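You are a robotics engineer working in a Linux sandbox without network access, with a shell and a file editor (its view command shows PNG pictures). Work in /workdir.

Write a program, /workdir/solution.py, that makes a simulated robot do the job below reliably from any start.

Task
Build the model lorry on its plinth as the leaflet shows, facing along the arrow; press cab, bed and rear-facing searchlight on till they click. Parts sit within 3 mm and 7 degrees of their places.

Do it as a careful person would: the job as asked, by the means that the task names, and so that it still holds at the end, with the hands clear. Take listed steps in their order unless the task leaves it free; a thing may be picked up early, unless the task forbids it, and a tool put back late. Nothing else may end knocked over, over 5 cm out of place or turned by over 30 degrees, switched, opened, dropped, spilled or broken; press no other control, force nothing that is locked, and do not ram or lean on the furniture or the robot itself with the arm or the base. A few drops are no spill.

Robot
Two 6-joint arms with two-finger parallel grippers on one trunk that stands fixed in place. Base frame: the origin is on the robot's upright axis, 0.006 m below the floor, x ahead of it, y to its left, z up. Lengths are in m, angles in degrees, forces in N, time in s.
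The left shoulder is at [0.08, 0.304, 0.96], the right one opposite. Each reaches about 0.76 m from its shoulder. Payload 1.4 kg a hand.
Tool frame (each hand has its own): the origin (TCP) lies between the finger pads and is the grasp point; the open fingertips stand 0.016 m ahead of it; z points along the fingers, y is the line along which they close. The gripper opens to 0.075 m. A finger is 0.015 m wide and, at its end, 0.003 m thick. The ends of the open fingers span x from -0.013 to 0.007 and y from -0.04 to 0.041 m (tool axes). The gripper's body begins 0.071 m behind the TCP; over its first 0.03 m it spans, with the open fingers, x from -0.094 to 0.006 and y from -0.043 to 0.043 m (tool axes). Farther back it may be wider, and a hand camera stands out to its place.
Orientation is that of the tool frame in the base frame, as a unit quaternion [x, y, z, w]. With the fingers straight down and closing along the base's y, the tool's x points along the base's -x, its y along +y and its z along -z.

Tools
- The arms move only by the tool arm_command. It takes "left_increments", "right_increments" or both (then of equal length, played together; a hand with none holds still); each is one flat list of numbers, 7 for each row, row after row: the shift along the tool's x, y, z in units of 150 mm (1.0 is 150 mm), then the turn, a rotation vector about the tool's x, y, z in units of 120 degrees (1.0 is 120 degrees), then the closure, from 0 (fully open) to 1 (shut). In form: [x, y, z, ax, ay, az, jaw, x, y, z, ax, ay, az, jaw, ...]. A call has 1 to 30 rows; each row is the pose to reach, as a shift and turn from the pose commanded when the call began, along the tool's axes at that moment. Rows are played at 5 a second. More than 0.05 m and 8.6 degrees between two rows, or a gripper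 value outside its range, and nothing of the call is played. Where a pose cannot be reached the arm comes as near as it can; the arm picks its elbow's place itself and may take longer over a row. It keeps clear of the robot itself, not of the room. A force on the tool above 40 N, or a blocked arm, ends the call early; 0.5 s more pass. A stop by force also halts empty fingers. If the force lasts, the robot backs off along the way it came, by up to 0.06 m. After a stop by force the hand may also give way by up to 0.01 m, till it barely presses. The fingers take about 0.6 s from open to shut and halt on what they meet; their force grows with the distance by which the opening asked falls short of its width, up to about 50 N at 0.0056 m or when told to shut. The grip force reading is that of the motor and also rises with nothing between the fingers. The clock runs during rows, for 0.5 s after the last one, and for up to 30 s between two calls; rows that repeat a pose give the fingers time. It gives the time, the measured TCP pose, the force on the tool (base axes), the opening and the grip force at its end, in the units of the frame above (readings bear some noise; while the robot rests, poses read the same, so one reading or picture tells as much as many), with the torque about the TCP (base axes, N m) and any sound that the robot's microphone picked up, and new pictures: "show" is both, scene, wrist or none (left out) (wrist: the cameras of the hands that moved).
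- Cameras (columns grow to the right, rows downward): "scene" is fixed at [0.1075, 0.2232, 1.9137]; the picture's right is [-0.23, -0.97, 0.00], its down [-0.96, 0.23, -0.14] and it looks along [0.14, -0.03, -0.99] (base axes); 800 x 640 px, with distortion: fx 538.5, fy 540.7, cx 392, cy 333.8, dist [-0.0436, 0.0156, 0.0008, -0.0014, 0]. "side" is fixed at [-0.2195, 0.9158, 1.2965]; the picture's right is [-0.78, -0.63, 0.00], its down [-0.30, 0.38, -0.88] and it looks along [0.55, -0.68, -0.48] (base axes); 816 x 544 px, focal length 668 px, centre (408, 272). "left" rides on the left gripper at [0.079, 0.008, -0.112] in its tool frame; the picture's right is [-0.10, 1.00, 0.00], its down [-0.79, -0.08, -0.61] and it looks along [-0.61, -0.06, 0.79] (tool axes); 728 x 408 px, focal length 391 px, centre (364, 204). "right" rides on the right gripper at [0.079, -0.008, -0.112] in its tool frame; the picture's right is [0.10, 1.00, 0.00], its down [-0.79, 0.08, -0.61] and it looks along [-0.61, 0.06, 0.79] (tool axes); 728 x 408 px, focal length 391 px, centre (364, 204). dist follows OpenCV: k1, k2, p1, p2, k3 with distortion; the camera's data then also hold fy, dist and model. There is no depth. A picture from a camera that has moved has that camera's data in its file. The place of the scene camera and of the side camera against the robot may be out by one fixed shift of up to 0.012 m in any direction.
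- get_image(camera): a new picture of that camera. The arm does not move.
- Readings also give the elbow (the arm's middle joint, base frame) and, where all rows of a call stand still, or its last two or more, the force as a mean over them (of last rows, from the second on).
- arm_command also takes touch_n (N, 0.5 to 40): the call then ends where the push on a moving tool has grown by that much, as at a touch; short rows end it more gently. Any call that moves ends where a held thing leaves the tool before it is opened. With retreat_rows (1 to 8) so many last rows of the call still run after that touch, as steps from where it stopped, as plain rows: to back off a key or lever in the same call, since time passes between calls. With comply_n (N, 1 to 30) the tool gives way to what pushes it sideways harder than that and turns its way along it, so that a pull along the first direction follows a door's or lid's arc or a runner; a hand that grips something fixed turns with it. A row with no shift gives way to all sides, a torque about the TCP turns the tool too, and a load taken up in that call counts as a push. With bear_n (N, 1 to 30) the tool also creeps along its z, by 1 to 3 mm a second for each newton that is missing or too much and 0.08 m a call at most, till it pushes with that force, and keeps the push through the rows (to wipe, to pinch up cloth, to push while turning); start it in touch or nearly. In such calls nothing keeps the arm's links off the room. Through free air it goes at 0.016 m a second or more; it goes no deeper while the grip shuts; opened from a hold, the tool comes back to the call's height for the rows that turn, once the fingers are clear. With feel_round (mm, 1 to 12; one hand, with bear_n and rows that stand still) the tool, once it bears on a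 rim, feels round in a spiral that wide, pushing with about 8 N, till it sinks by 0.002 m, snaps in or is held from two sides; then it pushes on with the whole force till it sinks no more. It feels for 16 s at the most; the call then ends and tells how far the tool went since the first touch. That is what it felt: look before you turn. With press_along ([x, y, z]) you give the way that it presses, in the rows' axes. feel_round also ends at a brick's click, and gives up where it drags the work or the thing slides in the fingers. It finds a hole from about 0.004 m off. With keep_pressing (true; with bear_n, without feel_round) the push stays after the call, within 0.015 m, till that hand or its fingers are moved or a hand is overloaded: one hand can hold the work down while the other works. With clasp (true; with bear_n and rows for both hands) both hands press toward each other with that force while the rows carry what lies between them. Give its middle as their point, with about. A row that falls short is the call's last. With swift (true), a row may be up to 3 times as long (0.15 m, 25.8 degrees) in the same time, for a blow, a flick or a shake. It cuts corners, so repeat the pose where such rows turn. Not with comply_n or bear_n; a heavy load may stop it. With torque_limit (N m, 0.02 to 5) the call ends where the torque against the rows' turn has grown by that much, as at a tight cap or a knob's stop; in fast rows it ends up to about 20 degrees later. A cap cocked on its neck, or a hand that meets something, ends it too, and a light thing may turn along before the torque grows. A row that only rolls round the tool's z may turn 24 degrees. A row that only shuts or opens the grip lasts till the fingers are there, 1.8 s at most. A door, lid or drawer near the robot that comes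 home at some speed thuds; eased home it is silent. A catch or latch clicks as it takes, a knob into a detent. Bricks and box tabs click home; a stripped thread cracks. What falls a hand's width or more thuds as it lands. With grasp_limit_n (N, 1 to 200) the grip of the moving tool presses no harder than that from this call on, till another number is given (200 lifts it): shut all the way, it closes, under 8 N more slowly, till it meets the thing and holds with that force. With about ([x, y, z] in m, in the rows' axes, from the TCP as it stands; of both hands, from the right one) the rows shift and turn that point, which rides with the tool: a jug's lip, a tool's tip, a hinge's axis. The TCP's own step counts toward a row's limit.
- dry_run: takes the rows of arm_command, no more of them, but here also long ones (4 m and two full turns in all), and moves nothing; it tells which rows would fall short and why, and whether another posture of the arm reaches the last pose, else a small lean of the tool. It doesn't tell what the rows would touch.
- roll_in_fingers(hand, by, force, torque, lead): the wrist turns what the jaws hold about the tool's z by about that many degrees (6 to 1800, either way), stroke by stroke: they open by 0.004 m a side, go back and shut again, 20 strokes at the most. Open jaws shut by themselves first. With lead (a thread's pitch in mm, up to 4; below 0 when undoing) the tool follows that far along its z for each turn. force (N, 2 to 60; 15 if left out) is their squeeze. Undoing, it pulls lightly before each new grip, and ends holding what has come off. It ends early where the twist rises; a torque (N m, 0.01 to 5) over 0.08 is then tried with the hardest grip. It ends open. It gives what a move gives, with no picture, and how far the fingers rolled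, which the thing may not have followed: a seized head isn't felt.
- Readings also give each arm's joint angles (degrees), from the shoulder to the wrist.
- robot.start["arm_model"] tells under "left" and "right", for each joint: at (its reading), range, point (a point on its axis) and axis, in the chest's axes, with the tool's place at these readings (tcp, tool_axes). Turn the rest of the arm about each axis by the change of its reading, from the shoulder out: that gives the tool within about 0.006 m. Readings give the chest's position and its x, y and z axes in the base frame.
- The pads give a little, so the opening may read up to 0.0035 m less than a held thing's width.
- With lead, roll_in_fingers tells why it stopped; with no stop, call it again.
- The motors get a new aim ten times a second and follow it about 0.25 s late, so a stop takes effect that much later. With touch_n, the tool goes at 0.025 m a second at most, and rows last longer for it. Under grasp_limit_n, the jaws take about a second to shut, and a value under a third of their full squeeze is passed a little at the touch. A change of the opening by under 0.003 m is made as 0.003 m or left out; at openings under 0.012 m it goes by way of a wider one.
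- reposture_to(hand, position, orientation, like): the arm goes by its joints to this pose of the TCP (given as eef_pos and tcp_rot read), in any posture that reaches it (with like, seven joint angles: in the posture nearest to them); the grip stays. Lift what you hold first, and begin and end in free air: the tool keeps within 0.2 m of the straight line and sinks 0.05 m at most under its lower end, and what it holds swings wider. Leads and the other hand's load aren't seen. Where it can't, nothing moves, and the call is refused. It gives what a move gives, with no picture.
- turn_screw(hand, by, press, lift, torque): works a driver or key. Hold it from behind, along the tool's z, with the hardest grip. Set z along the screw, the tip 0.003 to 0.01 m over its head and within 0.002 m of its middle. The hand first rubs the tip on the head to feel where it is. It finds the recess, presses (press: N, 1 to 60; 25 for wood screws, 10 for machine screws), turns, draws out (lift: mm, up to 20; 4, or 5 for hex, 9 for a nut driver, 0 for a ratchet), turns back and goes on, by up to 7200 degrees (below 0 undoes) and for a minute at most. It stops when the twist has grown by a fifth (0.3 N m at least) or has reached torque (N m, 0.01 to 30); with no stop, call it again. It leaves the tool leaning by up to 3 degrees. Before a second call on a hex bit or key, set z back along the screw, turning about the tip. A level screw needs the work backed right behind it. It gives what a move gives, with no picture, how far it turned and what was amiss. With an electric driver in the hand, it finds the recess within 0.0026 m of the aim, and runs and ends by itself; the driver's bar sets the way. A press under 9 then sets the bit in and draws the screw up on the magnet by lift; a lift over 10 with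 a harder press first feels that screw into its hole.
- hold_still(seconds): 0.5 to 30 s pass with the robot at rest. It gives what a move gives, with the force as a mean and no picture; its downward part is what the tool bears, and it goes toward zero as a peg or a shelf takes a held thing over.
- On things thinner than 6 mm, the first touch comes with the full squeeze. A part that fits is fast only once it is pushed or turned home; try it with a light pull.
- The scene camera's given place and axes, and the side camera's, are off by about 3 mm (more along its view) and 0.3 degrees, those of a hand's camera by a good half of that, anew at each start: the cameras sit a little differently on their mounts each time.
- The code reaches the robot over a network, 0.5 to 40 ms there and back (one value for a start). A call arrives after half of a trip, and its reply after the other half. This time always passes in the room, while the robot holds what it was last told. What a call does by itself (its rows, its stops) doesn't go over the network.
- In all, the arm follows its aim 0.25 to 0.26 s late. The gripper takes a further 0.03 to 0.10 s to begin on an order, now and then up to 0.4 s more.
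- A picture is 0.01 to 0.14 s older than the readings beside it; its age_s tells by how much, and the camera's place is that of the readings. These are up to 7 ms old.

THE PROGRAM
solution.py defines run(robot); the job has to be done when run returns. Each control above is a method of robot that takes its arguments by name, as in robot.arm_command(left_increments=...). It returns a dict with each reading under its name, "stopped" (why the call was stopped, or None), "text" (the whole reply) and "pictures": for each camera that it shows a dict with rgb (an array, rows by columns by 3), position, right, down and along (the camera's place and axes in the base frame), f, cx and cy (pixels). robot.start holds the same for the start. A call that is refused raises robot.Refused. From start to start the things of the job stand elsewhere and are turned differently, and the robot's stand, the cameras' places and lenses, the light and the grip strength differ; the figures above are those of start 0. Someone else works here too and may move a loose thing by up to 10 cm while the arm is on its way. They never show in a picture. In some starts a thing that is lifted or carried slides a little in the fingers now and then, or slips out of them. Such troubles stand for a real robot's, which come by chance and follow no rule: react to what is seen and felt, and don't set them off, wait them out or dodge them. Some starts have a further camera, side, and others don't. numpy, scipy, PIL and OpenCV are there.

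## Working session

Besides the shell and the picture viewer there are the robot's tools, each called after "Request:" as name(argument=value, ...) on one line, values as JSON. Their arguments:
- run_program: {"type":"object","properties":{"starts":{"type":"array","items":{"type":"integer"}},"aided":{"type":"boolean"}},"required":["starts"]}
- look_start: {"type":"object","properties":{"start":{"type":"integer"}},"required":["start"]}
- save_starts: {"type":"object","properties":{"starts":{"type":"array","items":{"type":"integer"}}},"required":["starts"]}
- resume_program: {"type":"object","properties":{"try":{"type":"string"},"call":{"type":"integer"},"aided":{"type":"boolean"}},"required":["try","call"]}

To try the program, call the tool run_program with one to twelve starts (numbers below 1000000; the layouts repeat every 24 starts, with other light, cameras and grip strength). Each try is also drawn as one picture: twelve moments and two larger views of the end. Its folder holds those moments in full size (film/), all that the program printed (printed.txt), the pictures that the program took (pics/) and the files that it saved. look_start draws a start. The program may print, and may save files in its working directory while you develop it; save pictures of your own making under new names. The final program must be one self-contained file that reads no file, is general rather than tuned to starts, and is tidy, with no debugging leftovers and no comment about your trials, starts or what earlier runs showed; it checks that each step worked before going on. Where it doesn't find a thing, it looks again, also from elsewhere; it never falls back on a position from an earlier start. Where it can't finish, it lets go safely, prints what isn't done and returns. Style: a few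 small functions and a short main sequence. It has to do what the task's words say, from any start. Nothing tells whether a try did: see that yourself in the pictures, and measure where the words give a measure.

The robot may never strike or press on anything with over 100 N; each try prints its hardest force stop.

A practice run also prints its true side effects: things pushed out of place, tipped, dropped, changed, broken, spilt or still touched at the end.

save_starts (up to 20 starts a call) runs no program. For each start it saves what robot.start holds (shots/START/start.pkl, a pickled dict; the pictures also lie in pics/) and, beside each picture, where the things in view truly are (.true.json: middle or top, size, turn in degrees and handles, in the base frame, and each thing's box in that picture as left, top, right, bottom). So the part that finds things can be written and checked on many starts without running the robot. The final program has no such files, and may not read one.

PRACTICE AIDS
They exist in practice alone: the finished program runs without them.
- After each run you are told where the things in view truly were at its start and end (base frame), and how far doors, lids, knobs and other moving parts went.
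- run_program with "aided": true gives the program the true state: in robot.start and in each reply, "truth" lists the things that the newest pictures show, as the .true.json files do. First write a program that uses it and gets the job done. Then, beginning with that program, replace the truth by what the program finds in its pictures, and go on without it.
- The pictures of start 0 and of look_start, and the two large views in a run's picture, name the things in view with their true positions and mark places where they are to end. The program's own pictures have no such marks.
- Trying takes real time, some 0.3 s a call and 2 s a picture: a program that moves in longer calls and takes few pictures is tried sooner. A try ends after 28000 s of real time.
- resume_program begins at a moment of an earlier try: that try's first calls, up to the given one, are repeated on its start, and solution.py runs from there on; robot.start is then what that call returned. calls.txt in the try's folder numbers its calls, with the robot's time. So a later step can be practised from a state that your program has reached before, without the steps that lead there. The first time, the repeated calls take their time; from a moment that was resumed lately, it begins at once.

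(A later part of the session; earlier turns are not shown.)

```bash
cd /workdir && wc -l src/*.py && cat src/e_arm.py
```

```text
   209 src/a_geo.py
   173 src/b_parts.py
   312 src/c_vision.py
   105 src/d_frames.py
   328 src/e_arm.py
   123 src/f_bench.py
   357 src/g_plan.py
   201 src/h_look.py
   482 src/i_work.py
    11 src/z_main.py
  2301 total
# ---------------------------------------------------------------- the arms

LIMITS = np.radians([[-148, -88, 14, -88, -88, -118], [148, 118, 175, 88, 88, 118]])
AXES = (2, 1, 1, 1, 0, 2)
READ_AT_ZERO = (0, 0, 0, 0, 90, 0)
LINKS = np.array([(0, 0, 0), (20, 0, 0), (0, 0, 264), (-60, 0, 245), (0, 0, 74), (0, 0, 0)], float)
TCP = np.array([44, 0, 166.4])
LINK_WEIGHTS = (14, 10, 4.5, 4, 7.5)
STIFFNESS = np.array([80, 80, 80, 10, 10, 10]) * 1000.0
BACKLASH = np.radians([0.14, 0.02, 0.02, 0.05, 0.05, 0.04])
GIVE = np.array([0.05, 0.04, 0.04, 0.06, 0.06, 0.05])
FRICTION = np.radians([0.42, 0.4, 0.38, 0.75, 0.88, 0.8])
LOAD_FRICTION = np.radians([0, 0.107, 0.107, 0.35, 0.4, 0])
LOAD_DROOP = np.radians([0, 0.027, 0.027, 0.2, 0.5, 0])
SCATTER = np.radians([0.1, 0.4, 0.25, 0.15, 0.15, 0.15])
FINGER_SECTIONS = [(16, (-7, 5), 3), (0, (-17, 6), 7), (-28, (-38, 7), 12), (-55, (-90, 8), 22), (-69, (-98, 8), 23)]
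FINGERS = [Shape([Solid([(x, s * y, z) for z, xs, thick in ends for x in xs for y in (0, thick)], BLACK)
                  for ends in zip(FINGER_SECTIONS, FINGER_SECTIONS[1:])]) for s in (1, -1)]
HAND = Shape([box((-94, 8), both(48), (-84, -63), BLACK), lathe([(30, -197), (30, -84)], BLACK, shift(-44), 8),
              box((-20, 75), both(10), (-127, -118), BLACK),
              box(both(12.5), both(19), both(11), BLACK, shift(87.5, 0, -124) @ turn(Y, -38))])
LIMBS = {1: Shape([box(both(40), both(45), (-40, 304), WHITE)]),
         2: Shape([box((-98, -24), both(38), (-10, 280), WHITE), box((-98, 40), both(45), (-40, 70), BLACK)]),
         3: Shape([box((-85, 32), both(36), (-32, 106), BLACK)])}
STAND = Shape([box((-80, 158), both(445), (795, 862), BLACK), box((-85, 5), both(45), (862, 1500), BLACK)]
              + [box(both(42, 60), both(42, y), (862, 960), BLACK) for y in both(300)])
TRUNK = Shape(STAND.solids + [box((18, 130), both(50, y), (960, 1100), BLACK) for y in both(300)])


def hand_bodies(tool, gap):
    return [(finger, tool @ shift(0, s * gap / 2)) for finger, s in zip(FINGERS, (1, -1))] + [(HAND, tool)]


def link_poses(base, joints):
    """Poses of the six links and of the tool, for any array of joint angles."""
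    T, poses = shift(*base), []
    for k, axis in enumerate(AXES):
        step = np.tile(shift(*LINKS[k]), joints.shape[:-1] + (1, 1))
        a, b = (axis + 1) % 3, (axis + 2) % 3
        step[..., a, a] = step[..., b, b] = np.cos(joints[..., k])
        step[..., b, a], step[..., a, b] = np.sin(joints[..., k]), -np.sin(joints[..., k])
        T = T @ step
        poses.append(T)
    return poses + [T @ shift(*TCP)]


def joints_for(base, tools):
    """Joint angles with the elbow up for any array of tool poses; out of reach, the elbow is past its limit."""
    wrist = tools[..., :3, 3] - tools[..., :3, :3] @ TCP - base
    swing = np.arctan2(wrist[..., 1], wrist[..., 0])
    cos, sin = np.cos(swing)[..., None], np.sin(swing)[..., None]
    out, across = cos * tools[..., 0, :3] + sin * tools[..., 1, :3], cos * tools[..., 1, :3] - sin * tools[..., 0, :3]
    pitch = np.arctan2(-out[..., 2], -tools[..., 2, 2]) + np.pi
    r = norm(wrist[..., :2], axis=-1) - LINKS[1, 0] - LINKS[4, 2] * np.sin(pitch)
    z = wrist[..., 2] - LINKS[4, 2] * np.cos(pitch)
    upper, fore = LINKS[2, 2], norm(LINKS[3])
    bend = np.arccos(np.clip((r * r + z * z - upper ** 2 - fore ** 2) / (2 * upper * fore), -1, 1))
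    shoulder = np.arctan2(r, z) - np.arctan2(fore * np.sin(bend), upper + fore * np.cos(bend))
    elbow = bend - np.arctan2(LINKS[3, 0], LINKS[3, 2])
    return np.stack([swing, shoulder, elbow, pitch - shoulder - elbow, -np.arcsin(np.clip(across[..., 2], -1, 1)),
                     np.arctan2(across[..., 0], across[..., 1])], -1)


def twists(links, pivot):
    """The step about the pivot that each joint makes as it turns, as the columns of a matrix."""
    axes = np.stack([link[..., :3, axis] for link, axis in zip(links, AXES)], -2)
    places = np.stack([link[..., :3, 3] for link in links[:6]], -2)
    return np.concatenate([np.cross(axes, pivot[..., None, :] - places), axes], -1).swapaxes(-1, -2)


def weight_torques(links):
    torques = 0
    for k, weight in enumerate(LINK_WEIGHTS, 1):
        middle = (links[k][..., :3, 3] + links[k + 1][..., :3, 3]) / 2
        torques -= weight / 1000 * twists(links, middle)[..., 2, :] * (np.arange(6) <= k)
    return torques


def leeway(joints):
    """Degrees by which each joint stays inside its range."""
    return np.degrees(np.minimum(joints - LIMITS[0], LIMITS[1] - joints))


class Trouble(Exception):
    """A step did not work."""


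class Barred(Trouble):
    """The robot would not follow a way."""


class Hidden(Trouble):
    """A place cannot be looked at."""


class Arm(Frame):
    """The frame is the tool's true pose: the read joints, their learnt errors, and a little slack."""
    SLACK = spread(0.8, 0.16)
    SUBSETS = np.array(list(itertools.product((0, 1), repeat=6)))[1:]

    def __init__(self, belief, robot, side):
        super().__init__(belief, None, SAME, self.SLACK)
        self.robot, self.side, self.outward = robot, side, 1 if side == "left" else -1
        self.base = np.array([60, 300 * self.outward, 960.0])
        self.mirror = np.array([-self.outward, 1, 1, 1, -self.outward, -self.outward])
        sizes = np.r_[np.radians([4, 0.9, 0.9, 2.8, 2.5, 2.8, 0.001, 0.03, 0.03, 0.1, 0.15, 0.2]), 15, 15, 15, np.radians([1, 1.5, 4.5])]
        self.error_slot = belief.add(np.diag(sizes ** 2))
        self.errors = np.r_[np.zeros(6), np.radians([0, 0.03, 0.03, 0.48, 0.4, 0.4]), np.zeros(6)]
        self.roughness, self.trim = np.ones(6), np.zeros(6)
        self.read = self.aim = self.taken_up = self.reading(robot.start)
        self.jaw, self.opening, self.clicks, self.caution, self.mishaps = 0.0, WIDEST, 0, 1, []
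        self.note(robot.start)
        self.lens = Picture(robot.start["pictures"][side])
        self.camera = Frame(belief, self, inv(link_poses(self.base, self.read)[-1]) @ self.lens.T, spread((1.6, 1.2, 2.2), 0.2))
        self.assume_calibrated()

    def assume_calibrated(self):
        """With the fingers straight down, the errors leave the fingertips within some millimetres of the reading."""
        for x, y in itertools.product((220, 400), (-220, 150)):
            tool = shift(*self.base + (x, y * self.outward, -130)) @ turn(Y, 180)
            joints, H = joints_for(self.base, tool), np.zeros((3, len(self.belief.cov)))
            H[:, self.error_slot] = self.jacobian(joints, tool[:3, 3])[:3] @ self.misreading(joints)[1]
            self.belief.absorb(H, np.eye(3) / 6 ** 2, -H[:, self.error_slot] @ self.errors / 6 ** 2, np.zeros((3, 3)))

    def misreading(self, joints, towards=1, rounds=2):
        """True less read angles, from the read ones (towards 1) or the true ones (-1), and its slope by the errors.

        The errors are each joint's zero, its sag under weight, and a shift and turn of the whole arm. The joints
        stand in for that shift and turn, but by no more than a limit, which tells near full stretch.
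        """
        sag = np.eye(6) * weight_torques(link_poses(self.base, joints))[..., None]
        own, whole = self.errors[:6] + sag @ self.errors[6:12], 0
        for _ in range(rounds):
            links = link_poses(self.base, np.maximum(joints + towards * whole / 2 + min(towards, 0) * own, LIMITS[0] + 0.03))
            slope = np.linalg.inv(twists(links, self.base))
            whole = slope @ self.errors[12:]
            size = np.maximum(norm(whole, axis=-1, keepdims=True) / 0.19, 1)
            whole = whole / size
        unit = whole * (size > 1) / 0.19
        slope = (slope - unit[..., None] * (unit[..., None, :] @ slope)) / size[..., None]
        return own + whole, np.concatenate([np.eye(6) + 0 * sag, sag, slope], -1)

    def room(self, joints):
        """Degrees by which both the true and the read angles stay inside their ranges."""
        room = leeway(joints)
        some = room.min(-1) > 0
        room[some] = np.minimum(room[some], leeway(joints[some] - self.misreading(joints[some], -1, 1)[0]))
        return room

    def jacobian(self, joints, pivot):
        return twists(link_poses(self.base, joints), pivot)

    def drag(self, joints):
        """By how much each joint trails its aim, and the aim less the reading at which it is at ease; both grow with its load."""
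        load = weight_torques(link_poses(self.base, joints))
        return self.roughness * (FRICTION + LOAD_FRICTION * np.abs(load)), self.trim - LOAD_DROOP * load

    def strength(self, tool):
        """The hardest downward push, up to what is of use, that the soft joints bear at a tool pose."""
        return min(34, 0.27 / np.abs(self.jacobian(joints_for(self.base, tool), tool[:3, 3])[2] / STIFFNESS).max())

    def reading(self, reply):
        """The joint angles, refined by the finer reading of the tool."""
        get = lambda name: np.array(reply[f"{self.side}_{name}"])
        read = np.radians(np.delete(get("joint angles"), 2) - READ_AT_ZERO) * self.mirror
        tool = pose(Rotation.from_quat(get("tcp_rot")).as_matrix(), 1000 * get("eef_pos"))
        J = self.jacobian(read, tool[:3, 3])
        weighted = J.T @ np.linalg.inv(spread(0.13, 0.045))
        miss = between(link_poses(self.base, read)[-1], tool)
        return read + np.linalg.solve(weighted @ J + np.eye(6) / np.radians(0.035) ** 2, weighted @ miss)

    def note(self, reply):
        read = self.reading(reply)
        kept = np.exp(-(np.degrees(norm(read - self.read)) + 0.2) / 50)
        self.local = nudged(SAME, kept * between(SAME, self.local))
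        self.belief.fade(self.slot, kept, (1 - kept ** 2) * self.SLACK)
        coasted = np.abs(read - self.read) > 0.08
        self.read, self.gap = read, 1000 * float(reply[f"{self.side}_finger_gap"])
        self.friction, self.bias = self.drag(read)
        self.taken_up = np.where(coasted, read, np.clip(self.taken_up, read - BACKLASH, read + BACKLASH))
        self.clicks += any(sound in reply["text"].partition("heard")[2] for sound in ("snap", "click"))
        trace("note", self, reply)
        self.correct(np.zeros(len(self.belief.cov)))

    def correct(self, errors):
        super().correct(errors)
        self.errors = self.errors + errors[self.error_slot]
        self.misread, self.terms = self.misreading(self.read)
        self.joints = self.taken_up - GIVE * (self.aim - self.read) + self.misread
        self.links = link_poses(self.base, self.joints)

    @property
    def carrier(self):
        return self.links[-1]

    def motion(self, pivot):
        H = super().motion(pivot)
        H[:, self.error_slot] = self.jacobian(self.joints, pivot) @ self.terms
        return H

    @contextlib.contextmanager
    def imagined_at(self, tool, gap):
        kept, self.links, self.gap = (self.links, self.gap), link_poses(self.base, joints_for(self.base, tool)), gap
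        try:
            yield
        finally:
            self.links, self.gap = kept

    def bodies(self):
        return hand_bodies(self.T, self.gap) + [(shape, self.links[k]) for k, shape in LIMBS.items()]

    def play(self, aims):
        """Sends joint aims as rows of tool poses, with more rows where the steps are too long."""
        rows = [self.aim]
        for aim in np.clip(aims, LIMITS[0] + 0.005, LIMITS[1] - 0.005):
            mm, degrees = apart(*link_poses(self.base, np.array([rows[-1], aim]))[-1])
            rows += list(np.linspace(rows[-1], aim, int(max(mm / 42, degrees / 7.5, np.abs(aim - rows[-1]).max() / 0.14)) + 2)[1:])
        while len(rows) > 1:
            tools = link_poses(self.base, np.array(rows[:31]))[-1]
            steps = [np.r_[T[:3, 3] / 150, np.degrees(rotvec(T)) / 120, self.jaw] for T in inv(tools[0]) @ tools[1:]]
            steps = list(itertools.takewhile(lambda step: norm(step[3:6]) < 1.25, steps))
            order = {f"{self.side}_increments": np.ravel(steps).tolist()}
            if "fall short" in self.robot.dry_run(**order)["text"]:
                if self.read[2] < 0.45:
                    self.aim_afresh()
                raise Barred(f"the {self.side} arm would not get there")
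            reply = self.robot.arm_command(**order)
            rows = rows[len(steps):]
            fell_short = "out of reach" in reply["text"]
            self.aim = self.reading(reply) if reply["stopped"] or fell_short else rows[0]
            self.note(reply)
            if reply["stopped"]:
                raise Trouble(f"the {self.side} arm was stopped: {reply['stopped']}")
            if fell_short:
                self.aim_afresh()
                raise Barred(f"the {self.side} arm did not get there")

    def aim_afresh(self):
        """Gives the joints an aim outright; an elbow near full stretch, from where rows are not followed, bends a little."""
        aim = self.read + self.bias + max(0.55 - self.read[2], 0) * np.array([0, -0.65, 1, -0.35, 0, 0])
        tool, like = link_poses(self.base, aim)[-1], np.insert(np.degrees(aim * self.mirror) + READ_AT_ZERO, 2, 0)
        with contextlib.suppress(self.robot.Refused):
            reply = self.robot.reposture_to(hand=self.side, position=(tool[:3, 3] / 1000).tolist(), like=like.tolist(),
                                            orientation=Rotation.from_matrix(tool[:3, :3]).as_quat().tolist())
            self.aim = self.reading(reply) if reply["stopped"] else aim
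            self.note(reply)
            trace("AFRESH", np.degrees(self.read))

    def lead(self, reads, ahead):
        """Leads the joints through these readings, each one ahead by that share of its friction, and then takes the load off."""
        friction, bias = self.drag(reads)
        ways = np.tanh(np.diff(np.r_[[self.read], reads], axis=0) / np.radians(0.04))
        aims = reads + bias + ways * ahead * friction
        self.play([*aims, aims[-1], reads[-1] + bias[-1]])

    def follow(self, path):
        self.lead(path - self.misreading(path, -1)[0], 0.93)

    def glide(self, goal, step=10):
        """Moves the tool along a straight line."""
        start, way = self.T, between(self.T, goal)
        count = int(max(norm(way[:3]), 150 * norm(way[3:])) / step) + 1
        path = joints_for(self.base, np.array([nudged(start, way * (k + 1) / count) for k in range(count)]) @ inv(self.local))
        if leeway(path).min() < -4:
            raise Trouble(f"the {self.side} arm does not reach")
        self.follow(path)

    def settle(self, goal, weights, tries=12):
        """Steps as few joints as will do till the weighted miss is below 1; returns the number of steps.

        What the steps tell of the joints' friction is kept only if nothing held the tool off its goal.
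        """
        extra, known = np.zeros(6), (self.roughness, self.trim)
        for count in range(tries):
            miss = weights @ between(self.T, goal)
            trace("settle", miss)
            if norm(miss) < 1 + 0.04 * count or extra.max() > 0.7:
                break
            slope = np.eye(6) + (self.misreading(self.read + 0.01 * np.eye(6))[0] - self.misread).T / 0.01
            A = (weights @ self.jacobian(self.joints, self.T[:3, 3]) @ slope) * self.SUBSETS[:, None]
            steps = np.linalg.solve(A.swapaxes(1, 2) @ A + 30 * np.eye(6), A.swapaxes(1, 2)) @ miss
            cramped = (leeway(self.read + 1.2 * steps) < np.minimum(leeway(self.read), (1, 1, 7, 1, 1, 1))).any(1)
            left = norm(miss - np.einsum("sij,sj->si", A, steps), axis=1) + 3 * cramped
            step = steps[(norm(A * SCATTER, axis=(1, 2)) + left + 20 * np.maximum(left - 0.75 - 0.03 * count, 0)).argmin()]
            step, before = step / max(np.abs(step).max() / 0.06, 1) * (np.abs(step) > 1e-6), self.read
            step += (step != 0) * (self.taken_up - self.read + np.sign(step) * BACKLASH)
            self.lead((before + step)[None], 1 + extra)
            trace("data", self.side, step, self.read - before, self.bias, self.friction, extra * self.friction)
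            stuck, short = np.abs(self.read - before) < 0.3 * np.abs(step), before + step - self.read
            telling = (step != 0) & ~stuck & (np.abs(short) < 1.2 * self.friction).all()
            short = np.clip(short + np.sign(step) * extra * self.friction, -0.01, 0.01) * telling
            self.trim = np.clip(self.trim + 0.2 * short, -0.4 * self.friction, 0.4 * self.friction)
            self.roughness = np.clip(self.roughness + 0.15 * short * np.sign(step) / self.friction, 0.7, 1.4)
            extra = np.where(stuck, extra + 0.2, 0)
        if norm(miss) > 3:
            self.roughness, self.trim = known
        return count

    def sink(self, mm, shakes=0):
        """Lowers the tool by the shoulder alone, so that its way is known exactly; the wrist may shake more and more."""
        high = self.read + self.bias
        high[1] = max(high[1] + self.friction[1], self.aim[1])
        low = high + np.eye(6)[1] * mm / abs(self.jacobian(self.joints, self.T[:3, 3])[2, 1])
        if shakes:
            wobble = [(0, 0, 0, np.cos(a), np.sin(a), np.sin(1.7 * a)) for a in 0.85 * np.arange(shakes)]
            self.play([*np.linspace(high, low, shakes) + np.linspace(1.4, 2.8, shakes)[:, None] * self.friction * wobble, low, low])
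        else:
            self.play([*np.linspace(self.aim, low, 5)[2:], low])

    def bear(self, goal, forces):
        """Aims at the goal and pushes on what is there with each of the forces in turn."""
        way = joints_for(self.base, goal @ inv(self.local)) - self.joints
        share = np.minimum(np.arange(1, len(forces) + 1) / min(len(forces), 4), 1)[:, None]
        push = forces @ self.jacobian(self.joints, apply(self.T, (-1, 0, 8)))[:3] / STIFFNESS
        unloaded = self.joints - self.misread
        self.play(unloaded + self.bias + share * way + np.tanh(way / np.radians(0.2)) * self.friction + (1 + GIVE) * push)

    def relax(self):
        for _ in range(1 + (np.abs(self.aim - self.read).max() > 0.08)):
            self.play(np.linspace(self.aim, self.read + self.bias - GIVE * (self.aim - self.read), 4)[1:])

    def open_to(self, gap):
        jaw = float(np.clip(1 - gap / WIDEST, 0, 1))
        if jaw != self.jaw:
            self.jaw = jaw
            self.play([self.aim] * 2)
```

```bash
cd /workdir && cat src/f_bench.py && cat ed.py && cat build.py
```

```text
# ---------------------------------------------------------------- the bench

MODEL_ERROR = spread(0.12, 0.08)
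ARM_DOUBT = spread(4, 0.7)
PLACE_DOUBT = spread((4, 4, 2), (2, 2, 5))
FALL_DOUBT = spread(8, 8)
SLOT_PLAY = spread((2, 0.4, 0.3), (2, 0.3, 0.7))


class Bench:
    """The robot and the things on its table."""

    def __init__(self, robot):
        self.robot, self.belief = robot, Belief()
        self.arms = [Arm(self.belief, robot, side) for side in ("left", "right")]
        self.overhead = Frame(self.belief, None, Picture(robot.start["pictures"]["scene"]).T, spread(7, 0.3))
        self.table = Frame(self.belief, None, shift(0, 0, 740), spread((0, 0, 12), 0))
        kinds = [plinth(), LEAFLET, bottle(), chassis(), bed(), block(), cab(), spare(), *[axle()] * 3, bonnet(),
                 radiator(), searchlight(), SIDE_BOARD, SIDE_BOARD, TAIL_BOARD]
        self.things = [Thing(self.belief, kind) for kind in kinds]
        self.ground, self.in_doubt = None, False
        self.block, self.slots = self["slotted block"], dict(zip(self.things[-3:], SLOTS))
        for board_, slot in self.slots.items():
            board_.attach(self.block, self.block.T @ slot, SLOT_PLAY)

    def all(self, name):
        return [thing for thing in self.things if thing.name == name]

    def __getitem__(self, name):
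        return self.all(name)[0]

    def other(self, arm):
        return self.arms[arm is self.arms[0]]

    def on(self, frame):
        return [thing for thing in self.things if thing.parent is frame]

    def on_table(self, thing):
        return thing.parent is self.table and thing.corners[:, 2].min() < self.table.T[2, 3] + 6

    def bodies(self, without=()):
        things = [(thing.shape, thing.T) for thing in self.things if thing.parent and thing not in without]
        return things + [(STAND, SAME)] + [body for arm in self.arms if arm not in without for body in arm.bodies()]

    def snap(self, arm=None):
        name = arm.side if arm else "scene"
        data = self.robot.get_image(camera=name)["pictures"][name]
        trace("snap", self, name)
        return Picture(data, arm.camera if arm else self.overhead)

    def group(self, thing, with_boards=True):
        """The shapes to look for, which include what rides on the chassis or in the block, and all other bodies."""
        riders = self.on(thing) if thing.name == "chassis" or (with_boards and thing is self.block) else []
        return [(thing.shape, SAME)] + [(t.shape, t.local) for t in riders], self.bodies([thing] + riders)

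    def see(self, picture, thing, doubts=None, least=0.42):
        """Measures a thing near where it is expected, or as far off as the doubts in some frames allow.

        Returns whether it is there, or None where too little of it would show.
        """
        (members, others), doubts = self.group(thing, False), doubts or {thing: PLACE_DOUBT}
        H, cov = self.belief.relative(thing, picture.frame)
        fit = Fit(picture, members, thing.T, cov + 4 * MODEL_ERROR, others)
        step = between(thing.T, fit.T)
        surprised = step @ fit.prior @ step > 18
        if fit.count >= 60 and (surprised or fit.score < 0.75):
            wide = cov + sum(H[:, frame.slot] @ doubt @ H[:, frame.slot].T for frame, doubt in doubts.items())
            other = Fit(picture, members, thing.T, wide + 4 * MODEL_ERROR, others)
            if other.score > max(fit.score + (-0.02 if surprised else 0.04 + 10 / fit.count), least + 15 / fit.count):
                fit, cov = other, wide
                for frame, doubt in doubts.items():
                    frame.loosen(doubt)
                trace("doubted")
        trace("see", picture, thing, fit, (members, others))
        if fit.count >= 30 and fit.score >= least:
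            ray = 0.004 * np.r_[thing.centre - picture.eye, 0, 0, 0]
            noise = MODEL_ERROR + np.outer(ray, ray) + 0.003 * np.diag(cov.diagonal())
            self.belief.absorb(H, fit.info, np.linalg.solve(fit.cov, between(thing.T, fit.T)), noise)
            return True
        return False if fit.count >= 60 else None

    def tops(self, spots, thing):
        """Spots of the table, raised to where a thing that falls there would land."""
        sky = spots.mean(0) + 20000 * Z
        reach = norm(spots - sky, axis=1)
        depth = cast(self.bodies([thing, *self.on(thing), *self.arms]), sky, (spots - sky) / reach[:, None])[0]
        return spots + np.maximum(reach - depth, 0)[:, None] * Z

    def find(self, picture, thing, rests, least, around=(500, 0), reach=(440, 800)):
        """Searches the table, or the part of it around a point, for a thing that lies in one of these ways; returns its score, or 0."""
        search = (LeafletSearch if thing.kind is LEAFLET else Search)(picture, *self.group(thing))
        x, y = (np.arange(*both(half, middle), search.step) for half, middle in zip(np.ones(2) * reach, around))
        grid = np.stack(np.meshgrid(x, y, [self.table.T[2, 3]]), -1)
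        spots = grid.reshape(-1, 3)
        spots = np.r_[spots, self.tops(spots, thing)] if thing.astray else spots
        possible = np.ones(len(spots), bool)
        if picture.frame is self.overhead and self.ground is not None:
            possible = (self.ground[:, :2] @ spots[:, :2].T + self.ground[:, 2:]).max(0) < 110
            for spot in thing.missed_at[-2:]:
                possible &= norm((spots - spot)[:, :2], axis=1) > 30
        _, explained, visible = search.at(search.sight(spots + apply(rests[0], thing.shape.hull.centre)).reshape(3, len(grid), -1))
        spots = np.unique(spots[possible & (visible & (explained < 0.85)).ravel() | (thing.kind is LEAFLET)], axis=0)
        guesses = []
        for rest in rests if len(spots) else ():
            rough = [search.climb(T, lying(search.step, 9), 100) for T in search.sweep(rest, spots, 12)]
            guesses += [search.polish(T) for T, _ in sorted(rough, key=lambda guess: -guess[1])[:5 if rest is thing.rest else 2]]
        taken = [other.T for other in self.all(thing.name) if other.parent and other is not thing]
        guesses = [(T, score) for T, score in guesses if all(norm((T - other)[:2, 3]) > 15 for other in taken)]
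        T, score = max(guesses, key=lambda guess: guess[1], default=(SAME, 0))
        trace("find", picture, thing, T, score, guesses)
        if thing is self.block and self.ground is not None and apart(T, thing.T)[1] > 90:
            unturned, rival = search.polish(T @ turn(Z, 180))
            T = unturned if rival > score - 0.04 else T
        if score < least:
            return 0
        leans = thing.astray and search.polish(T, FALL_DOUBT)[1] > 1.1 * score
        thing.attach(self.table, T, lying(200, 20))
        H, _ = self.belief.relative(thing, picture.frame)
        self.belief.absorb(H, np.linalg.inv(spread((2, 2, 300), (30, 30, 3))), np.zeros(6), MODEL_ERROR)
        thing.loosen(leans * FALL_DOUBT)
        return score


def sub(f,*pairs):
    f='/workdir/src/'+f if not f.startswith('/') else f
    import glob; f=glob.glob(f+'*')[0]; s=open(f).read()
    for a,b in zip(pairs[::2],pairs[1::2]):
        if isinstance(a,tuple):
            i=s.index(a[0]); j=s.index(a[1],i+1) if a[1] else len(s); s=s[:i]+b+s[j:]
        else:
            assert a in s,a; s=s.replace(a,b)
    open(f,'w').write(s)
import glob,sys,re
# build.py [experiment.py | final]
src=''.join(open(f).read() for f in sorted(glob.glob('/workdir/src/[a-z]_*.py')))
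arg=sys.argv[1] if len(sys.argv)>1 else ''
if arg=='final': src=re.sub(r'^ *trace\(.*\n','',src,flags=re.M).rstrip()+'\n'
else: src+='\n\n'+(open(arg).read() if arg else '')+'\n\n'+open('/workdir/tracer.py').read()
compile(src,'s','exec'); open('/workdir/solution.py','w').write(src); print(src.count('\n'),'lines')
```

```bash
cd /workdir && cat src/i_work.py src/z_main.py
```

```text
# ---------------------------------------------------------------- handling the parts

PADS = np.array([-1, 0, 10])
SLIDE = spread((4, 0.1, 4), (0.5, 8, 0.4))
SEARCH_OFFSETS = [(0, 0), (0, 0), (0, 0.9), (0, -0.9), (0.9, 0), (-0.9, 0), (0, 0)]


class Seat:
    """Where a part belongs on its carrier, and how it gets there.

    It enters `depth` above its place, by an opening of half length `span` that lies `foot` above its own
    origin, and has to be aimed within about `within` along and across the carrier. Next to a close neighbour
    it comes down ahead (`aside` 1) or behind (-1). One that `snaps` is pressed on till it clicks.
    A board may enter at a slant, and slides upright once it is let go.
    """

    def __init__(self, name, carrier, local, depth, span, foot=0.0, within=(0.55, 0.55), aside=0, snaps=False, part=None):
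        self.name, self.carrier, self.local, self.depth, self.span = name, carrier, local, depth, span
        self.foot, self.within, self.aside, self.snaps = foot, within, aside, snaps
        self.part, self.clicked, self.earlier = part, False, []
        self.slants = [rocked(angle, -12) for angle in range(-15, 16, 3)] if "board" in name else [SAME]

    @property
    def T(self):
        return self.carrier.T @ self.local

    @property
    def miss(self):
        """The step from the seat to its part, in the carrier's axes."""
        return between(self.local, inv(self.carrier.T) @ self.part.like(self.T))

    def holds(self, mm, degrees, sideways=0):
        """Whether the part is this near, with more leeway sideways; till it has clicked, it rests a little higher."""
        miss = self.miss
        high = miss[2] - np.clip(miss[2], 0, 3) * (self.snaps and not self.clicked)
        return norm(miss[:2]) < mm + sideways and abs(high) < mm and np.degrees(norm(miss[3:])) < degrees

    @property
    def filled(self):
        return self.part.parent is self.carrier and self.holds(20, 15)

    @property
    def done(self):
        return self.filled and (self.clicked or not self.snaps)

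    def outlook(self, bench):
        """What each hold will cost at the pick and at the seat, once the parts before this one are on."""
        with supposing({seat.part: (seat.carrier, seat.local) for seat in self.earlier}):
            return pick_costs(bench, self.part)[0], seat_costs(bench, self)[0]

    def effort(self, first, last):
        """The cost of the easiest way here; a board does not stand by itself for a change of grip."""
        return np.minimum((first + last).min(-1), first.min(-1) + last.min() + (np.inf if "board" in self.name else 10))


def leaflet_steps(bench):
    base, frame, bed_ = bench["plinth"], bench["chassis"], bench["bed"]
    seats = [*[Seat("axle", base, shift(x, 0.4, 21), 1.5, 30, -21, (0.6, 0.6)) for x in (AXLES[0], AXLES[2], AXLES[1])],
             Seat("chassis", base, shift(0, 0, 40.4), 12, 80, -25, (0.7, 0.7)),
             Seat("bonnet", frame, shift(75.9), 8.1, 20),
             Seat("radiator", frame, shift(107.4), 8.1, 20, aside=1),
             Seat("cab", frame, shift(28.3), 8.1, 20, aside=-1, snaps=True),
             Seat("bed", frame, shift(-59.3), 8.1, 30, aside=-1, snaps=True),
             Seat("spare wheel", bed_, shift(-18.55, 0, 23.1), 18.4, 3, -7),
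             *[Seat("side board", bed_, shift(2.85, y, 30.1), 16, 50, -14, (0.9, 0.6), aside=-1) for y in both(40.25)],
             Seat("tail board", bed_, shift(-54, 0, 30.1) @ turn(Z, 90), 16, 33, -14, (0.6, 0.9)),
             Seat("searchlight", bed_, shift(23.65, 0, 32), 8.3, 12, snaps=True)]
    for k, seat in enumerate(seats):
        seat.earlier = seats[:k]
        left = [thing for thing in bench.all(seat.name) if all(thing is not other.part for other in seats)]
        seat.part = min(left, key=lambda thing: norm(thing.centre - apply(base.T, seat.local[:3, 3])))
    return seats


def table_seat(bench, part, T):
    return Seat(part.name, bench.table, inv(bench.table.T) @ T, 0, 40, within=(4, 4), part=part)


def backward(tool):
    """Directions in which open fingers can leave a part."""
    return [-(tool @ turn(Y, angle))[:3, 2] for angle in (0, 30, -30)]


def tolerance(mm, degrees, axes=SAME):
    return np.linalg.inv(np.sqrt(spread(mm, degrees))) @ np.kron(np.eye(2), axes[:3, :3].T)


def about_pads(part, cov):
    """The uncertainty of a held part that may move so much about the finger pads."""
    carry = lever(part.local[:3, 3] - PADS)
    return carry @ cov @ carry.T


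def find_held(bench, picture, part):
    """Searches for a part that does not show where it was in the fingers; one that has moved far needs a new grip."""
    arm, before, search = part.parent, part.T, Search(picture, *bench.group(part))
    pads, axes = arm.T @ shift(*PADS), np.kron(np.eye(2), arm.T[:3, :3])
    doubt = axes @ SLIDE @ axes.T + bench.belief.relative(part, picture.frame)[1]
    guesses = [search.climb(pads @ turn(Y, swing) @ inv(pads) @ before, 3 * doubt, 200)[0] for swing in range(-75, 76, 15)]
    T, score = max((search.polish(guess, doubt / 2) for guess in guesses), key=lambda guess: guess[1])
    trace("HELD", part.name, score, search.polish(before, doubt / 20)[1], between(inv(arm.T) @ before, inv(arm.T) @ T) * DEG)
    if score > max(search.polish(before, doubt / 20)[1] + 0.2, 0.25):
        part.attach(arm, T, SLIDE / 4)
        bench.see(picture, part)
        if max(apart(before, part.like(before))) > 12:
            raise Trouble(f"the {part.name} has slid in the fingers")


def see_held(bench, picture, part):
    """Measures how a part sits in the fingers, with the camera of either hand."""
    arm, slide = part.parent, about_pads(part, SLIDE)
    if arm.gap < 1:
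        raise Trouble(f"the {part.name} slipped out")
    own = picture.frame is arm.camera
    part.loosen(own * about_pads(part, spread((0.15, 0.02, 0.15), (0.05, 0.4, 0.05))))
    if bench.see(picture, part, {part: slide} if own else {part: slide / 2, arm: ARM_DOUBT}) is False:
        find_held(bench, picture, part)


def pick(bench, part, move):
    """Takes a part from where it lies, or by way of the other hand."""
    arm = move.arm
    if move.offer:
        pick(bench, part, move.offer)
        travel(bench, move.offer.arm, joints_for(move.offer.arm.base, move.offer.end @ move.offer.grip.tool))
        grasp(bench, part, move, part.like(move.start))
        let_go(bench, move.offer.arm)
        park(bench, move.offer.arm)
    else:
        park(bench, bench.other(arm))
        grasp(bench, part, move, move.start)
        arm.glide(way_out(bench, arm, arm.T, [Z]), 5)
    see_held(bench, bench.snap(arm), part)


def grasp(bench, part, move, start):
    """Brings the open fingers round a part, watching it on the way, and shuts them."""
    arm, hold = move.arm, inv(part.T) @ start @ move.grip.tool
    arm.opening = roomy_opening(bench, arm, part.T @ hold, move.grip.opening)
    arm.open_to(arm.opening)
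    outside = way_out(bench, arm, part.T @ hold, backward(part.T @ hold))
    travel(bench, arm, joints_for(arm.base, outside))
    for goal, mm in ((inv(part.T) @ outside, (3, 2, 5)), (hold, (2, 1.5, 2)), (hold, (1.8, 1.2, 1.8))):
        picture, before = bench.snap(arm), part.T
        if part.parent is bench.block:
            bench.see(picture, bench.block)
            part.loosen(SLOT_PLAY / 4)
        if bench.see(picture, part, least=0.3) is False or apart(before, part.T)[0] > 10:
            raise Trouble(f"the {part.name} is not where it was")
        if apart(arm.T, part.T @ goal)[0] > 8:
            arm.glide(shift(0, 0, 1.5) @ part.T @ goal, 6)
        arm.settle(part.T @ goal, tolerance(mm, (2, 2.5, 2), arm.T), 10)
    if apart(arm.T, part.T @ hold)[0] > 7:
        raise Trouble(f"the fingers do not get round the {part.name}")
    arm.opening = move.grip.opening
    arm.open_to(move.grip.width + 3)
    arm.open_to(0)
    trace("gripped", arm.gap, move.grip.width, between(hold, inv(part.T) @ arm.T) * DEG)
    if not -4 < arm.gap - move.grip.width < 3:
        raise Trouble(f"the grip on the {part.name} failed")
    planned = move.grip.tool @ shift(*PADS)
    slid = between(SAME, inv(planned) @ inv(part.like(arm.T @ inv(move.grip.tool))) @ arm.T @ shift(*PADS)) * (1, 0, 1, 0, 1, 0)
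    part.attach(arm, arm.T @ shift(*PADS) @ inv(planned @ nudged(SAME, slid)), 0)
    part.loosen(about_pads(part, spread((0.6, 0.15, 0.6), (0.3, 1.2, 0.25))))
    part.astray = False


def see_carrier(bench, arm, seat, picture):
    """Measures what a part is to sit on; the lorry has a little play on its plinth."""
    if seat.carrier is bench.table:
        return None
    doubts = {arm: 2 * ARM_DOUBT}
    if seat.carrier in (bench["chassis"], bench["bed"]):
        play = spread((0.3, 0.25, 0.02), (0.02, 0.02, 0.12))
        bench["chassis"].loosen(play)
        doubts[bench["chassis"]] = 50 * play
    return bench.see(picture, seat.carrier, doubts)


def measure(bench, eyes, seat):
    """Sees the held part and its carrier together, with the camera of its own hand and of the one that watches."""
    part, holder = seat.part, seat.part.parent
    for arm in eyes:
        picture = bench.snap(arm)
        if arm is holder:
            see_held(bench, picture, part)
        see_carrier(bench, arm, seat, picture)
        if arm is not holder:
            see_held(bench, picture, part)


def hover(arm, seat, tool, height=3.5, laxity=1):
    """Settles above the seat's entry, on the arc by which the shoulder will lower the part."""
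    entry = shift(0, 0, seat.depth) @ tool
    foot = seat.T[:3, 3] + (seat.depth + seat.foot) * Z
    arc = arm.jacobian(arm.joints, foot)[:3, 1]
    shear = np.eye(6)
    shear[:2, 2] = -arc[:2] / arc[2]
    tilt, within = min(2.2, 90 / seat.part.shape.hull.radius), np.multiply(seat.within, laxity)
    weights = tolerance((*within, 2.2), (tilt, tilt, np.degrees(within.min() / seat.span)), seat.carrier.T)
    return arm.settle(shift(*height * arc / arc[2]) @ entry, weights @ shear @ lever(foot - entry[:3, 3]))


def push(force, sway=0.0):
    """Forces that grow to a downward push and then sway round."""
    rising = [(0, 0, -force * k / 4) for k in (0, 0.5, 1, 2, 3, 4)]
    circling = [(sway * np.cos(a), sway * np.sin(a), -force) for a in np.arange(8 if sway else 0) * np.pi / 4]
    return np.array(rising + circling + rising[-1:])


def lower(arm, seat, tool):
    """Lowers the hovering part, shakes it where it catches, and pushes it lightly once it has entered."""
    trace("hover", seat.miss * DEG)
    arm.sink(seat.miss[2] - seat.depth + 3.5)
    for _ in range(3):
        if seat.miss[2] > seat.depth + 1:
            arm.sink(4)
    trace("sunk", seat.miss * DEG)
    if seat.miss[2] > max(seat.depth - 2.5, 1):
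        arm.sink(5, 24 if seat.depth > 2 else 0)
        trace("shaken", seat.miss * DEG)
    for force in (5, 7):
        if 1.5 < seat.miss[2] < seat.depth - 0.5:
            arm.bear(tool, push(force, 1.5))
            trace("bore", seat.miss * DEG)


def insert(bench, arm, seat, end):
    """Carries the part over its seat and lowers it in, anew where it lands on the rim; returns the arms that look on."""
    part, eyes = seat.part, [arm]
    slant, twin = min(itertools.product(seat.slants, part.kind.twins), key=lambda way: apart(seat.T @ way[0] @ way[1], end)[1])

    def tool(x=0.0, y=0.0, z=0.0):
        return shift(*seat.carrier.T[:3, :3] @ (x, y, z)) @ seat.T @ slant @ twin @ inv(part.local)

    travel(bench, arm, joints_for(arm.base, way_out(bench, arm, tool(8 * seat.aside, 0, seat.depth), [Z])))
    if seat.depth:
        eyes = post_watcher(bench, arm, tool(z=seat.depth + 4), [part, seat.carrier], apply(seat.T, (seat.depth + seat.foot) * Z))
    measure(bench, eyes, seat)
    if clearance(bench, arm, joints_for(arm.base, tool()[None]), arm.gap, [part, *bench.on(part), *bench.arms])[0] < -5:
        raise Trouble(f"the grip on the {part.name} leaves the hand no room")
    if seat.aside:
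        arm.glide(tool(8 * seat.aside, 0, seat.depth + 8), 5)
        measure(bench, eyes, seat)
        hover(arm, seat, tool(3 * seat.aside), 5, 2)
    for attempt, (x, y) in enumerate(SEARCH_OFFSETS):
        if attempt or not seat.aside:
            arm.glide(tool(seat.aside, 0, seat.depth + 7), 5)
        for _ in range(4):
            measure(bench, eyes, seat)
            if not hover(arm, seat, tool(x + 0.3 * seat.aside, y)):
                break
        clicks = arm.clicks
        lower(arm, seat, tool())
        measure(bench, eyes, seat)
        trace("LOWERED", part.name, attempt, seat.miss * DEG)
        if seat.snaps and arm.clicks == clicks and (seat.holds(2.5, 6) or norm(seat.miss[:2]) < 1.3) and not press(arm):
            arm.relax()
            measure(bench, eyes, seat)
            trace("UNCLICKED", seat.miss * DEG)
        seat.clicked = bool(seat.snaps) and arm.clicks > clicks
        entered = apart(slant, SAME)[1] > 1 and seat.miss[2] < seat.depth - 4 and norm(seat.miss[:2]) < 5
        if seat.clicked or entered or seat.holds(2.5, 6) or (not seat.depth and (attempt or seat.miss[2] < 3)):
            return eyes
    raise Trouble(f"the {part.name} does not go in")


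def press(arm):
    """Pushes down harder and harder, as far as the wrist can, till a click is heard."""
    before, start = arm.clicks, arm.T
    for low, high in itertools.pairwise(np.linspace(4, arm.strength(start), 8)):
        arm.bear(shift(0, 0, -0.5) @ arm.T, np.linspace(low, high, 4)[:, None] * -Z)
        trace("pressed", high, between(start, arm.T) * DEG, _D.last[arm.side + "_wrist_force"])
        if arm.clicks > before or apart(start, arm.T)[0] > 9:
            break
    return arm.clicks > before


def press_again(bench, seat):
    """Takes a stronger grip on a part that sits in its seat but has not clicked, and presses it on."""
    move = plan_press(bench, seat.part)
    arm, clicks = move.arm, move.arm.clicks
    park(bench, bench.other(arm))
    grasp(bench, seat.part, move, move.start)
    arm.bear(seat.T @ inv(seat.part.local), push(7, 1.5))
    seat.clicked = arm.clicks > clicks or press(arm)
    if not seat.clicked:
        raise Trouble(f"the {seat.name} does not click and has to come off again")
    let_go(bench, arm)
    check(bench, [arm], seat)


def let_go(bench, arm):
    """Opens the fingers as far as they were before the grip and takes the hand clear."""
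    arm.relax()
    for part in bench.on(arm):
        part.attach(bench.table, part.T, spread(1, 2))
    arm.open_to(min(arm.gap + 4, arm.opening))
    arm.open_to(arm.opening and roomy_opening(bench, arm, arm.T, arm.opening))
    arm.glide(way_out(bench, arm, arm.T, backward(arm.T) + [Z]), 5)


def check(bench, eyes, seat):
    """Looks whether the part sits in its seat, and if so makes it one with its carrier."""
    part, seen = seat.part, []
    for arm in eyes:
        picture = bench.snap(arm)
        seen.append([see_carrier(bench, arm, seat, picture), bench.see(picture, part, {part: PLACE_DOUBT + spread((0, 0, 5), 3)})])
    trace("PLACED", part.name, seen, "lorry", (bench["chassis"].parent is bench["plinth"]) and between(SAME, bench["chassis"].local)[[0, 1, 5]] * (1, 1, 57.3), seat.miss * DEG)
    if seat.clicked or (any(map(all, seen)) and seat.holds(2.7, 6.5, 1.5 * (seat.depth > 2))):
        snug = seat.clicked if seat.snaps else seat.carrier is bench["chassis"]
        part.attach(seat.carrier, seat.T if snug else part.T, spread(0.2, 0.3))


def set_aside(bench, arm, part):
    """Puts a held part down: a board in its slot if the grip allows, anything else on bare table or else just above it."""
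    hold = arm, Grip(inv(part.local), arm.gap, 0)
    arm.glide(way_out(bench, arm, arm.T, [Z]), 5)
    park(bench, bench.other(arm))
    slot = [Seat(part.name, bench.block, bench.slots[part], 9.3, 30, -14, (3, 0.7), part=part)] if part in bench.slots else []
    free = [T for T, cost in zip(*free_places(bench, part)) if cost < 4]
    for seats in filter(None, [slot, *([table_seat(bench, part, shift(0, 0, rise) @ T) for T in free] for rise in (0, 6, 15, 40))]):
        places = np.array([seat.T for seat in seats])[:, None] @ part.kind.twins
        (cost,), (end,) = grip_costs(bench, part, places.reshape(-1, 4, 4), [hold])
        if np.isfinite(cost):
            insert(bench, arm, min(seats, key=lambda seat: min(sum(apart(seat.T @ twin, end)) for twin in part.kind.twins)), end)
            part.astray = True
            return let_go(bench, arm)
    raise Trouble(f"no place to put the {part.name} down")


def free_hands(bench):
    """After a mishap, empties the hands and takes them clear of things."""
    for arm in sorted(bench.arms, key=lambda arm: len(bench.on(arm))):
        for part in bench.on(arm):
            arm.relax()
            if arm.gap < 1:
                part.lose()
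            else:
                set_aside(bench, arm, part)
        if clearance(bench, arm, arm.joints[None], arm.gap)[0] < 10:
            let_go(bench, arm)


def carry_over(bench, thing, move):
    """Moves a thing from one place on the table to another."""
    thing.home = thing.home or table_seat(bench, thing, thing.T)
    pick(bench, thing, move)
    if bench.on(thing):
        carry_low(bench, move.arm, way_out(bench, move.arm, move.end @ inv(thing.local), [Z]))
    insert(bench, move.arm, table_seat(bench, thing, move.end), move.end)
    let_go(bench, move.arm)


def bring(bench, seat):
    """Moves the part into its seat, or to where it can be gripped better."""
    move = plan(bench, seat)
    if not move.final or seat.carrier is bench.table:
        return carry_over(bench, seat.part, move)
    pick(bench, seat.part, move)
    eyes = insert(bench, move.arm, seat, move.end)
    let_go(bench, move.arm)
    check(bench, eyes, seat)
    park(bench, bench.other(move.arm))


def review(bench, seats):
    """Looks whether the parts that sit loose and uncovered are still in their seats; any other has to be seen to again."""
    covered = bench.all("axle") if bench["chassis"].parent is bench["plinth"] else []
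    loose = [seat for seat in seats if seat.filled and not (seat.clicked or seat.part in covered or bench.on(seat.part))]
    bench.in_doubt, parts = False, [seat.part for seat in loose]
    if loose:
        arm, picture = look_at(bench, np.concatenate([part.corners for part in parts]), 260, without=parts)
        for seat in loose:
            see_carrier(bench, arm, seat, picture)
            if bench.see(picture, seat.part, least=0.3) is False or not seat.holds(3.5, 8, 1.5):
                trace("REVIEWED", seat.name, seat.miss * DEG)
                seat.part.attach(bench.table, seat.part.T, spread(1, 2))


def advance(bench, goal):
    """Does whatever comes next on the way to a seat, going by where the parts are seen; returns whether that seat is done."""
    seats = [*goal.earlier, goal]
    if bench.in_doubt:
        with contextlib.suppress(Trouble):
            review(bench, goal.earlier)
    seat = next((seat for seat in seats if not seat.done), goal)
    if not seat.filled:
        survey(bench)
        arm = inspect(bench, seat.part)
        if seat.depth and seat.holds(12, 20):
            check(bench, [arm], seat)
    if not seat.filled:
        bring(bench, seat)
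    if seat.filled and not seat.done:
        press_again(bench, seat)
    return all(seat.done for seat in seats)


def awkward(bench, thing, seats):
    """Whether the block stands where its boards are hard to fit from, or a part where the lorry will hem it in."""
    if thing is bench.block:
        return any(seat.effort(*seat.outlook(bench)) > 21 for seat in seats)
    return seats[0].outlook(bench)[0].min() > pick_costs(bench, thing)[0].min() + 6


def make_handy(bench, thing, seats):
    """Moves a thing to a better place on the table, if it needs one to go on to these seats."""
    survey(bench)
    inspect(bench, thing)
    if awkward(bench, thing, seats):
        carry_over(bench, thing, plan_shift(bench, thing, seats))
    return True


def persist(bench, step, *details, tries=10):
    """Repeats a step, through mishaps, till it reports success; returns whether it did."""
    for arm in bench.arms:
        arm.caution, arm.mishaps = 1, []
    for _ in range(tries):
        try:
            free_hands(bench)
            if step(bench, *details):
                return True
        except (Trouble, bench.robot.Refused, ValueError, IndexError, cv2.error) as trouble:
            trace("TROUBLE", trouble)
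            print(f"Setback: {trouble}")
            bench.in_doubt = True
            for arm in bench.arms:
                arm.mishaps.append(arm.T)
    return False


def clear_plinth(bench, seats):
    """Sees to the parts that lie close to the plinth while they are still easy to reach."""
    base = bench["plinth"]
    for seat in seats[4:]:
        if seat.part.parent is bench.table and base.shape.hull.box_distance(apply(inv(base.T), seat.part.corners)).min() < 60:
            persist(bench, make_handy, seat.part, [seat], tries=3)


def build(bench, seats):
    """Mounts the parts in their order, as far as that works.

    Of the two side boards, a standing one goes before a fallen one. Their block ends where it stood.
    """
    boards = [seat for seat in seats if "board" in seat.name]
    for seat in seats:
        if seat is boards[0]:
            persist(bench, make_handy, bench.block, boards, tries=7)
            if abs(seat.part.T[2, 2]) < 0.9:
                seat.part, boards[1].part = boards[1].part, seat.part
        if not persist(bench, advance, seat):
            break
    else:
        bench.in_doubt = True
        persist(bench, advance, seats[-1])
    if bench.block.home and not persist(bench, advance, bench.block.home):
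        print("Not done: putting the slotted block back")


def clear_hands(bench):
    """Leaves both hands empty and away from the table."""
    if not persist(bench, lambda _: True, tries=3):
        for arm in bench.arms:
            for part in bench.on(arm):
                with contextlib.suppress(Trouble, bench.robot.Refused):
                    arm.glide(shift(0, 0, -drop_height(bench, part)) @ arm.T, 5)
                with contextlib.suppress(Trouble, bench.robot.Refused):
                    let_go(bench, arm)
    for arm in bench.arms:
        persist(bench, park, arm, tries=2)


def drop_height(bench, part):
    """How far a held part is above whatever lies under it."""
    drops = np.arange(0, 400, 2)
    poses = np.array([shift(0, 0, -drop) @ part.T for drop in drops])
    gaps = least_gaps([(skin_of(part.kind), poses, 0)], bench.bodies([part, *bench.on(part), *bench.arms]), bench.table.T[2, 3], 5)
    return drops[(gaps < 0.5).argmax()]


def run(robot):
    bench = Bench(robot)
    if persist(bench, get_ready, tries=3):
        seats = leaflet_steps(bench)
        clear_plinth(bench, seats)
        build(bench, seats)
        undone = [seat.name for seat in seats if not seat.done]
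    else:
        undone = ["the whole lorry"]
    clear_hands(bench)
    print("Not done: " + ", ".join(undone) if undone else "The lorry is built.")
```

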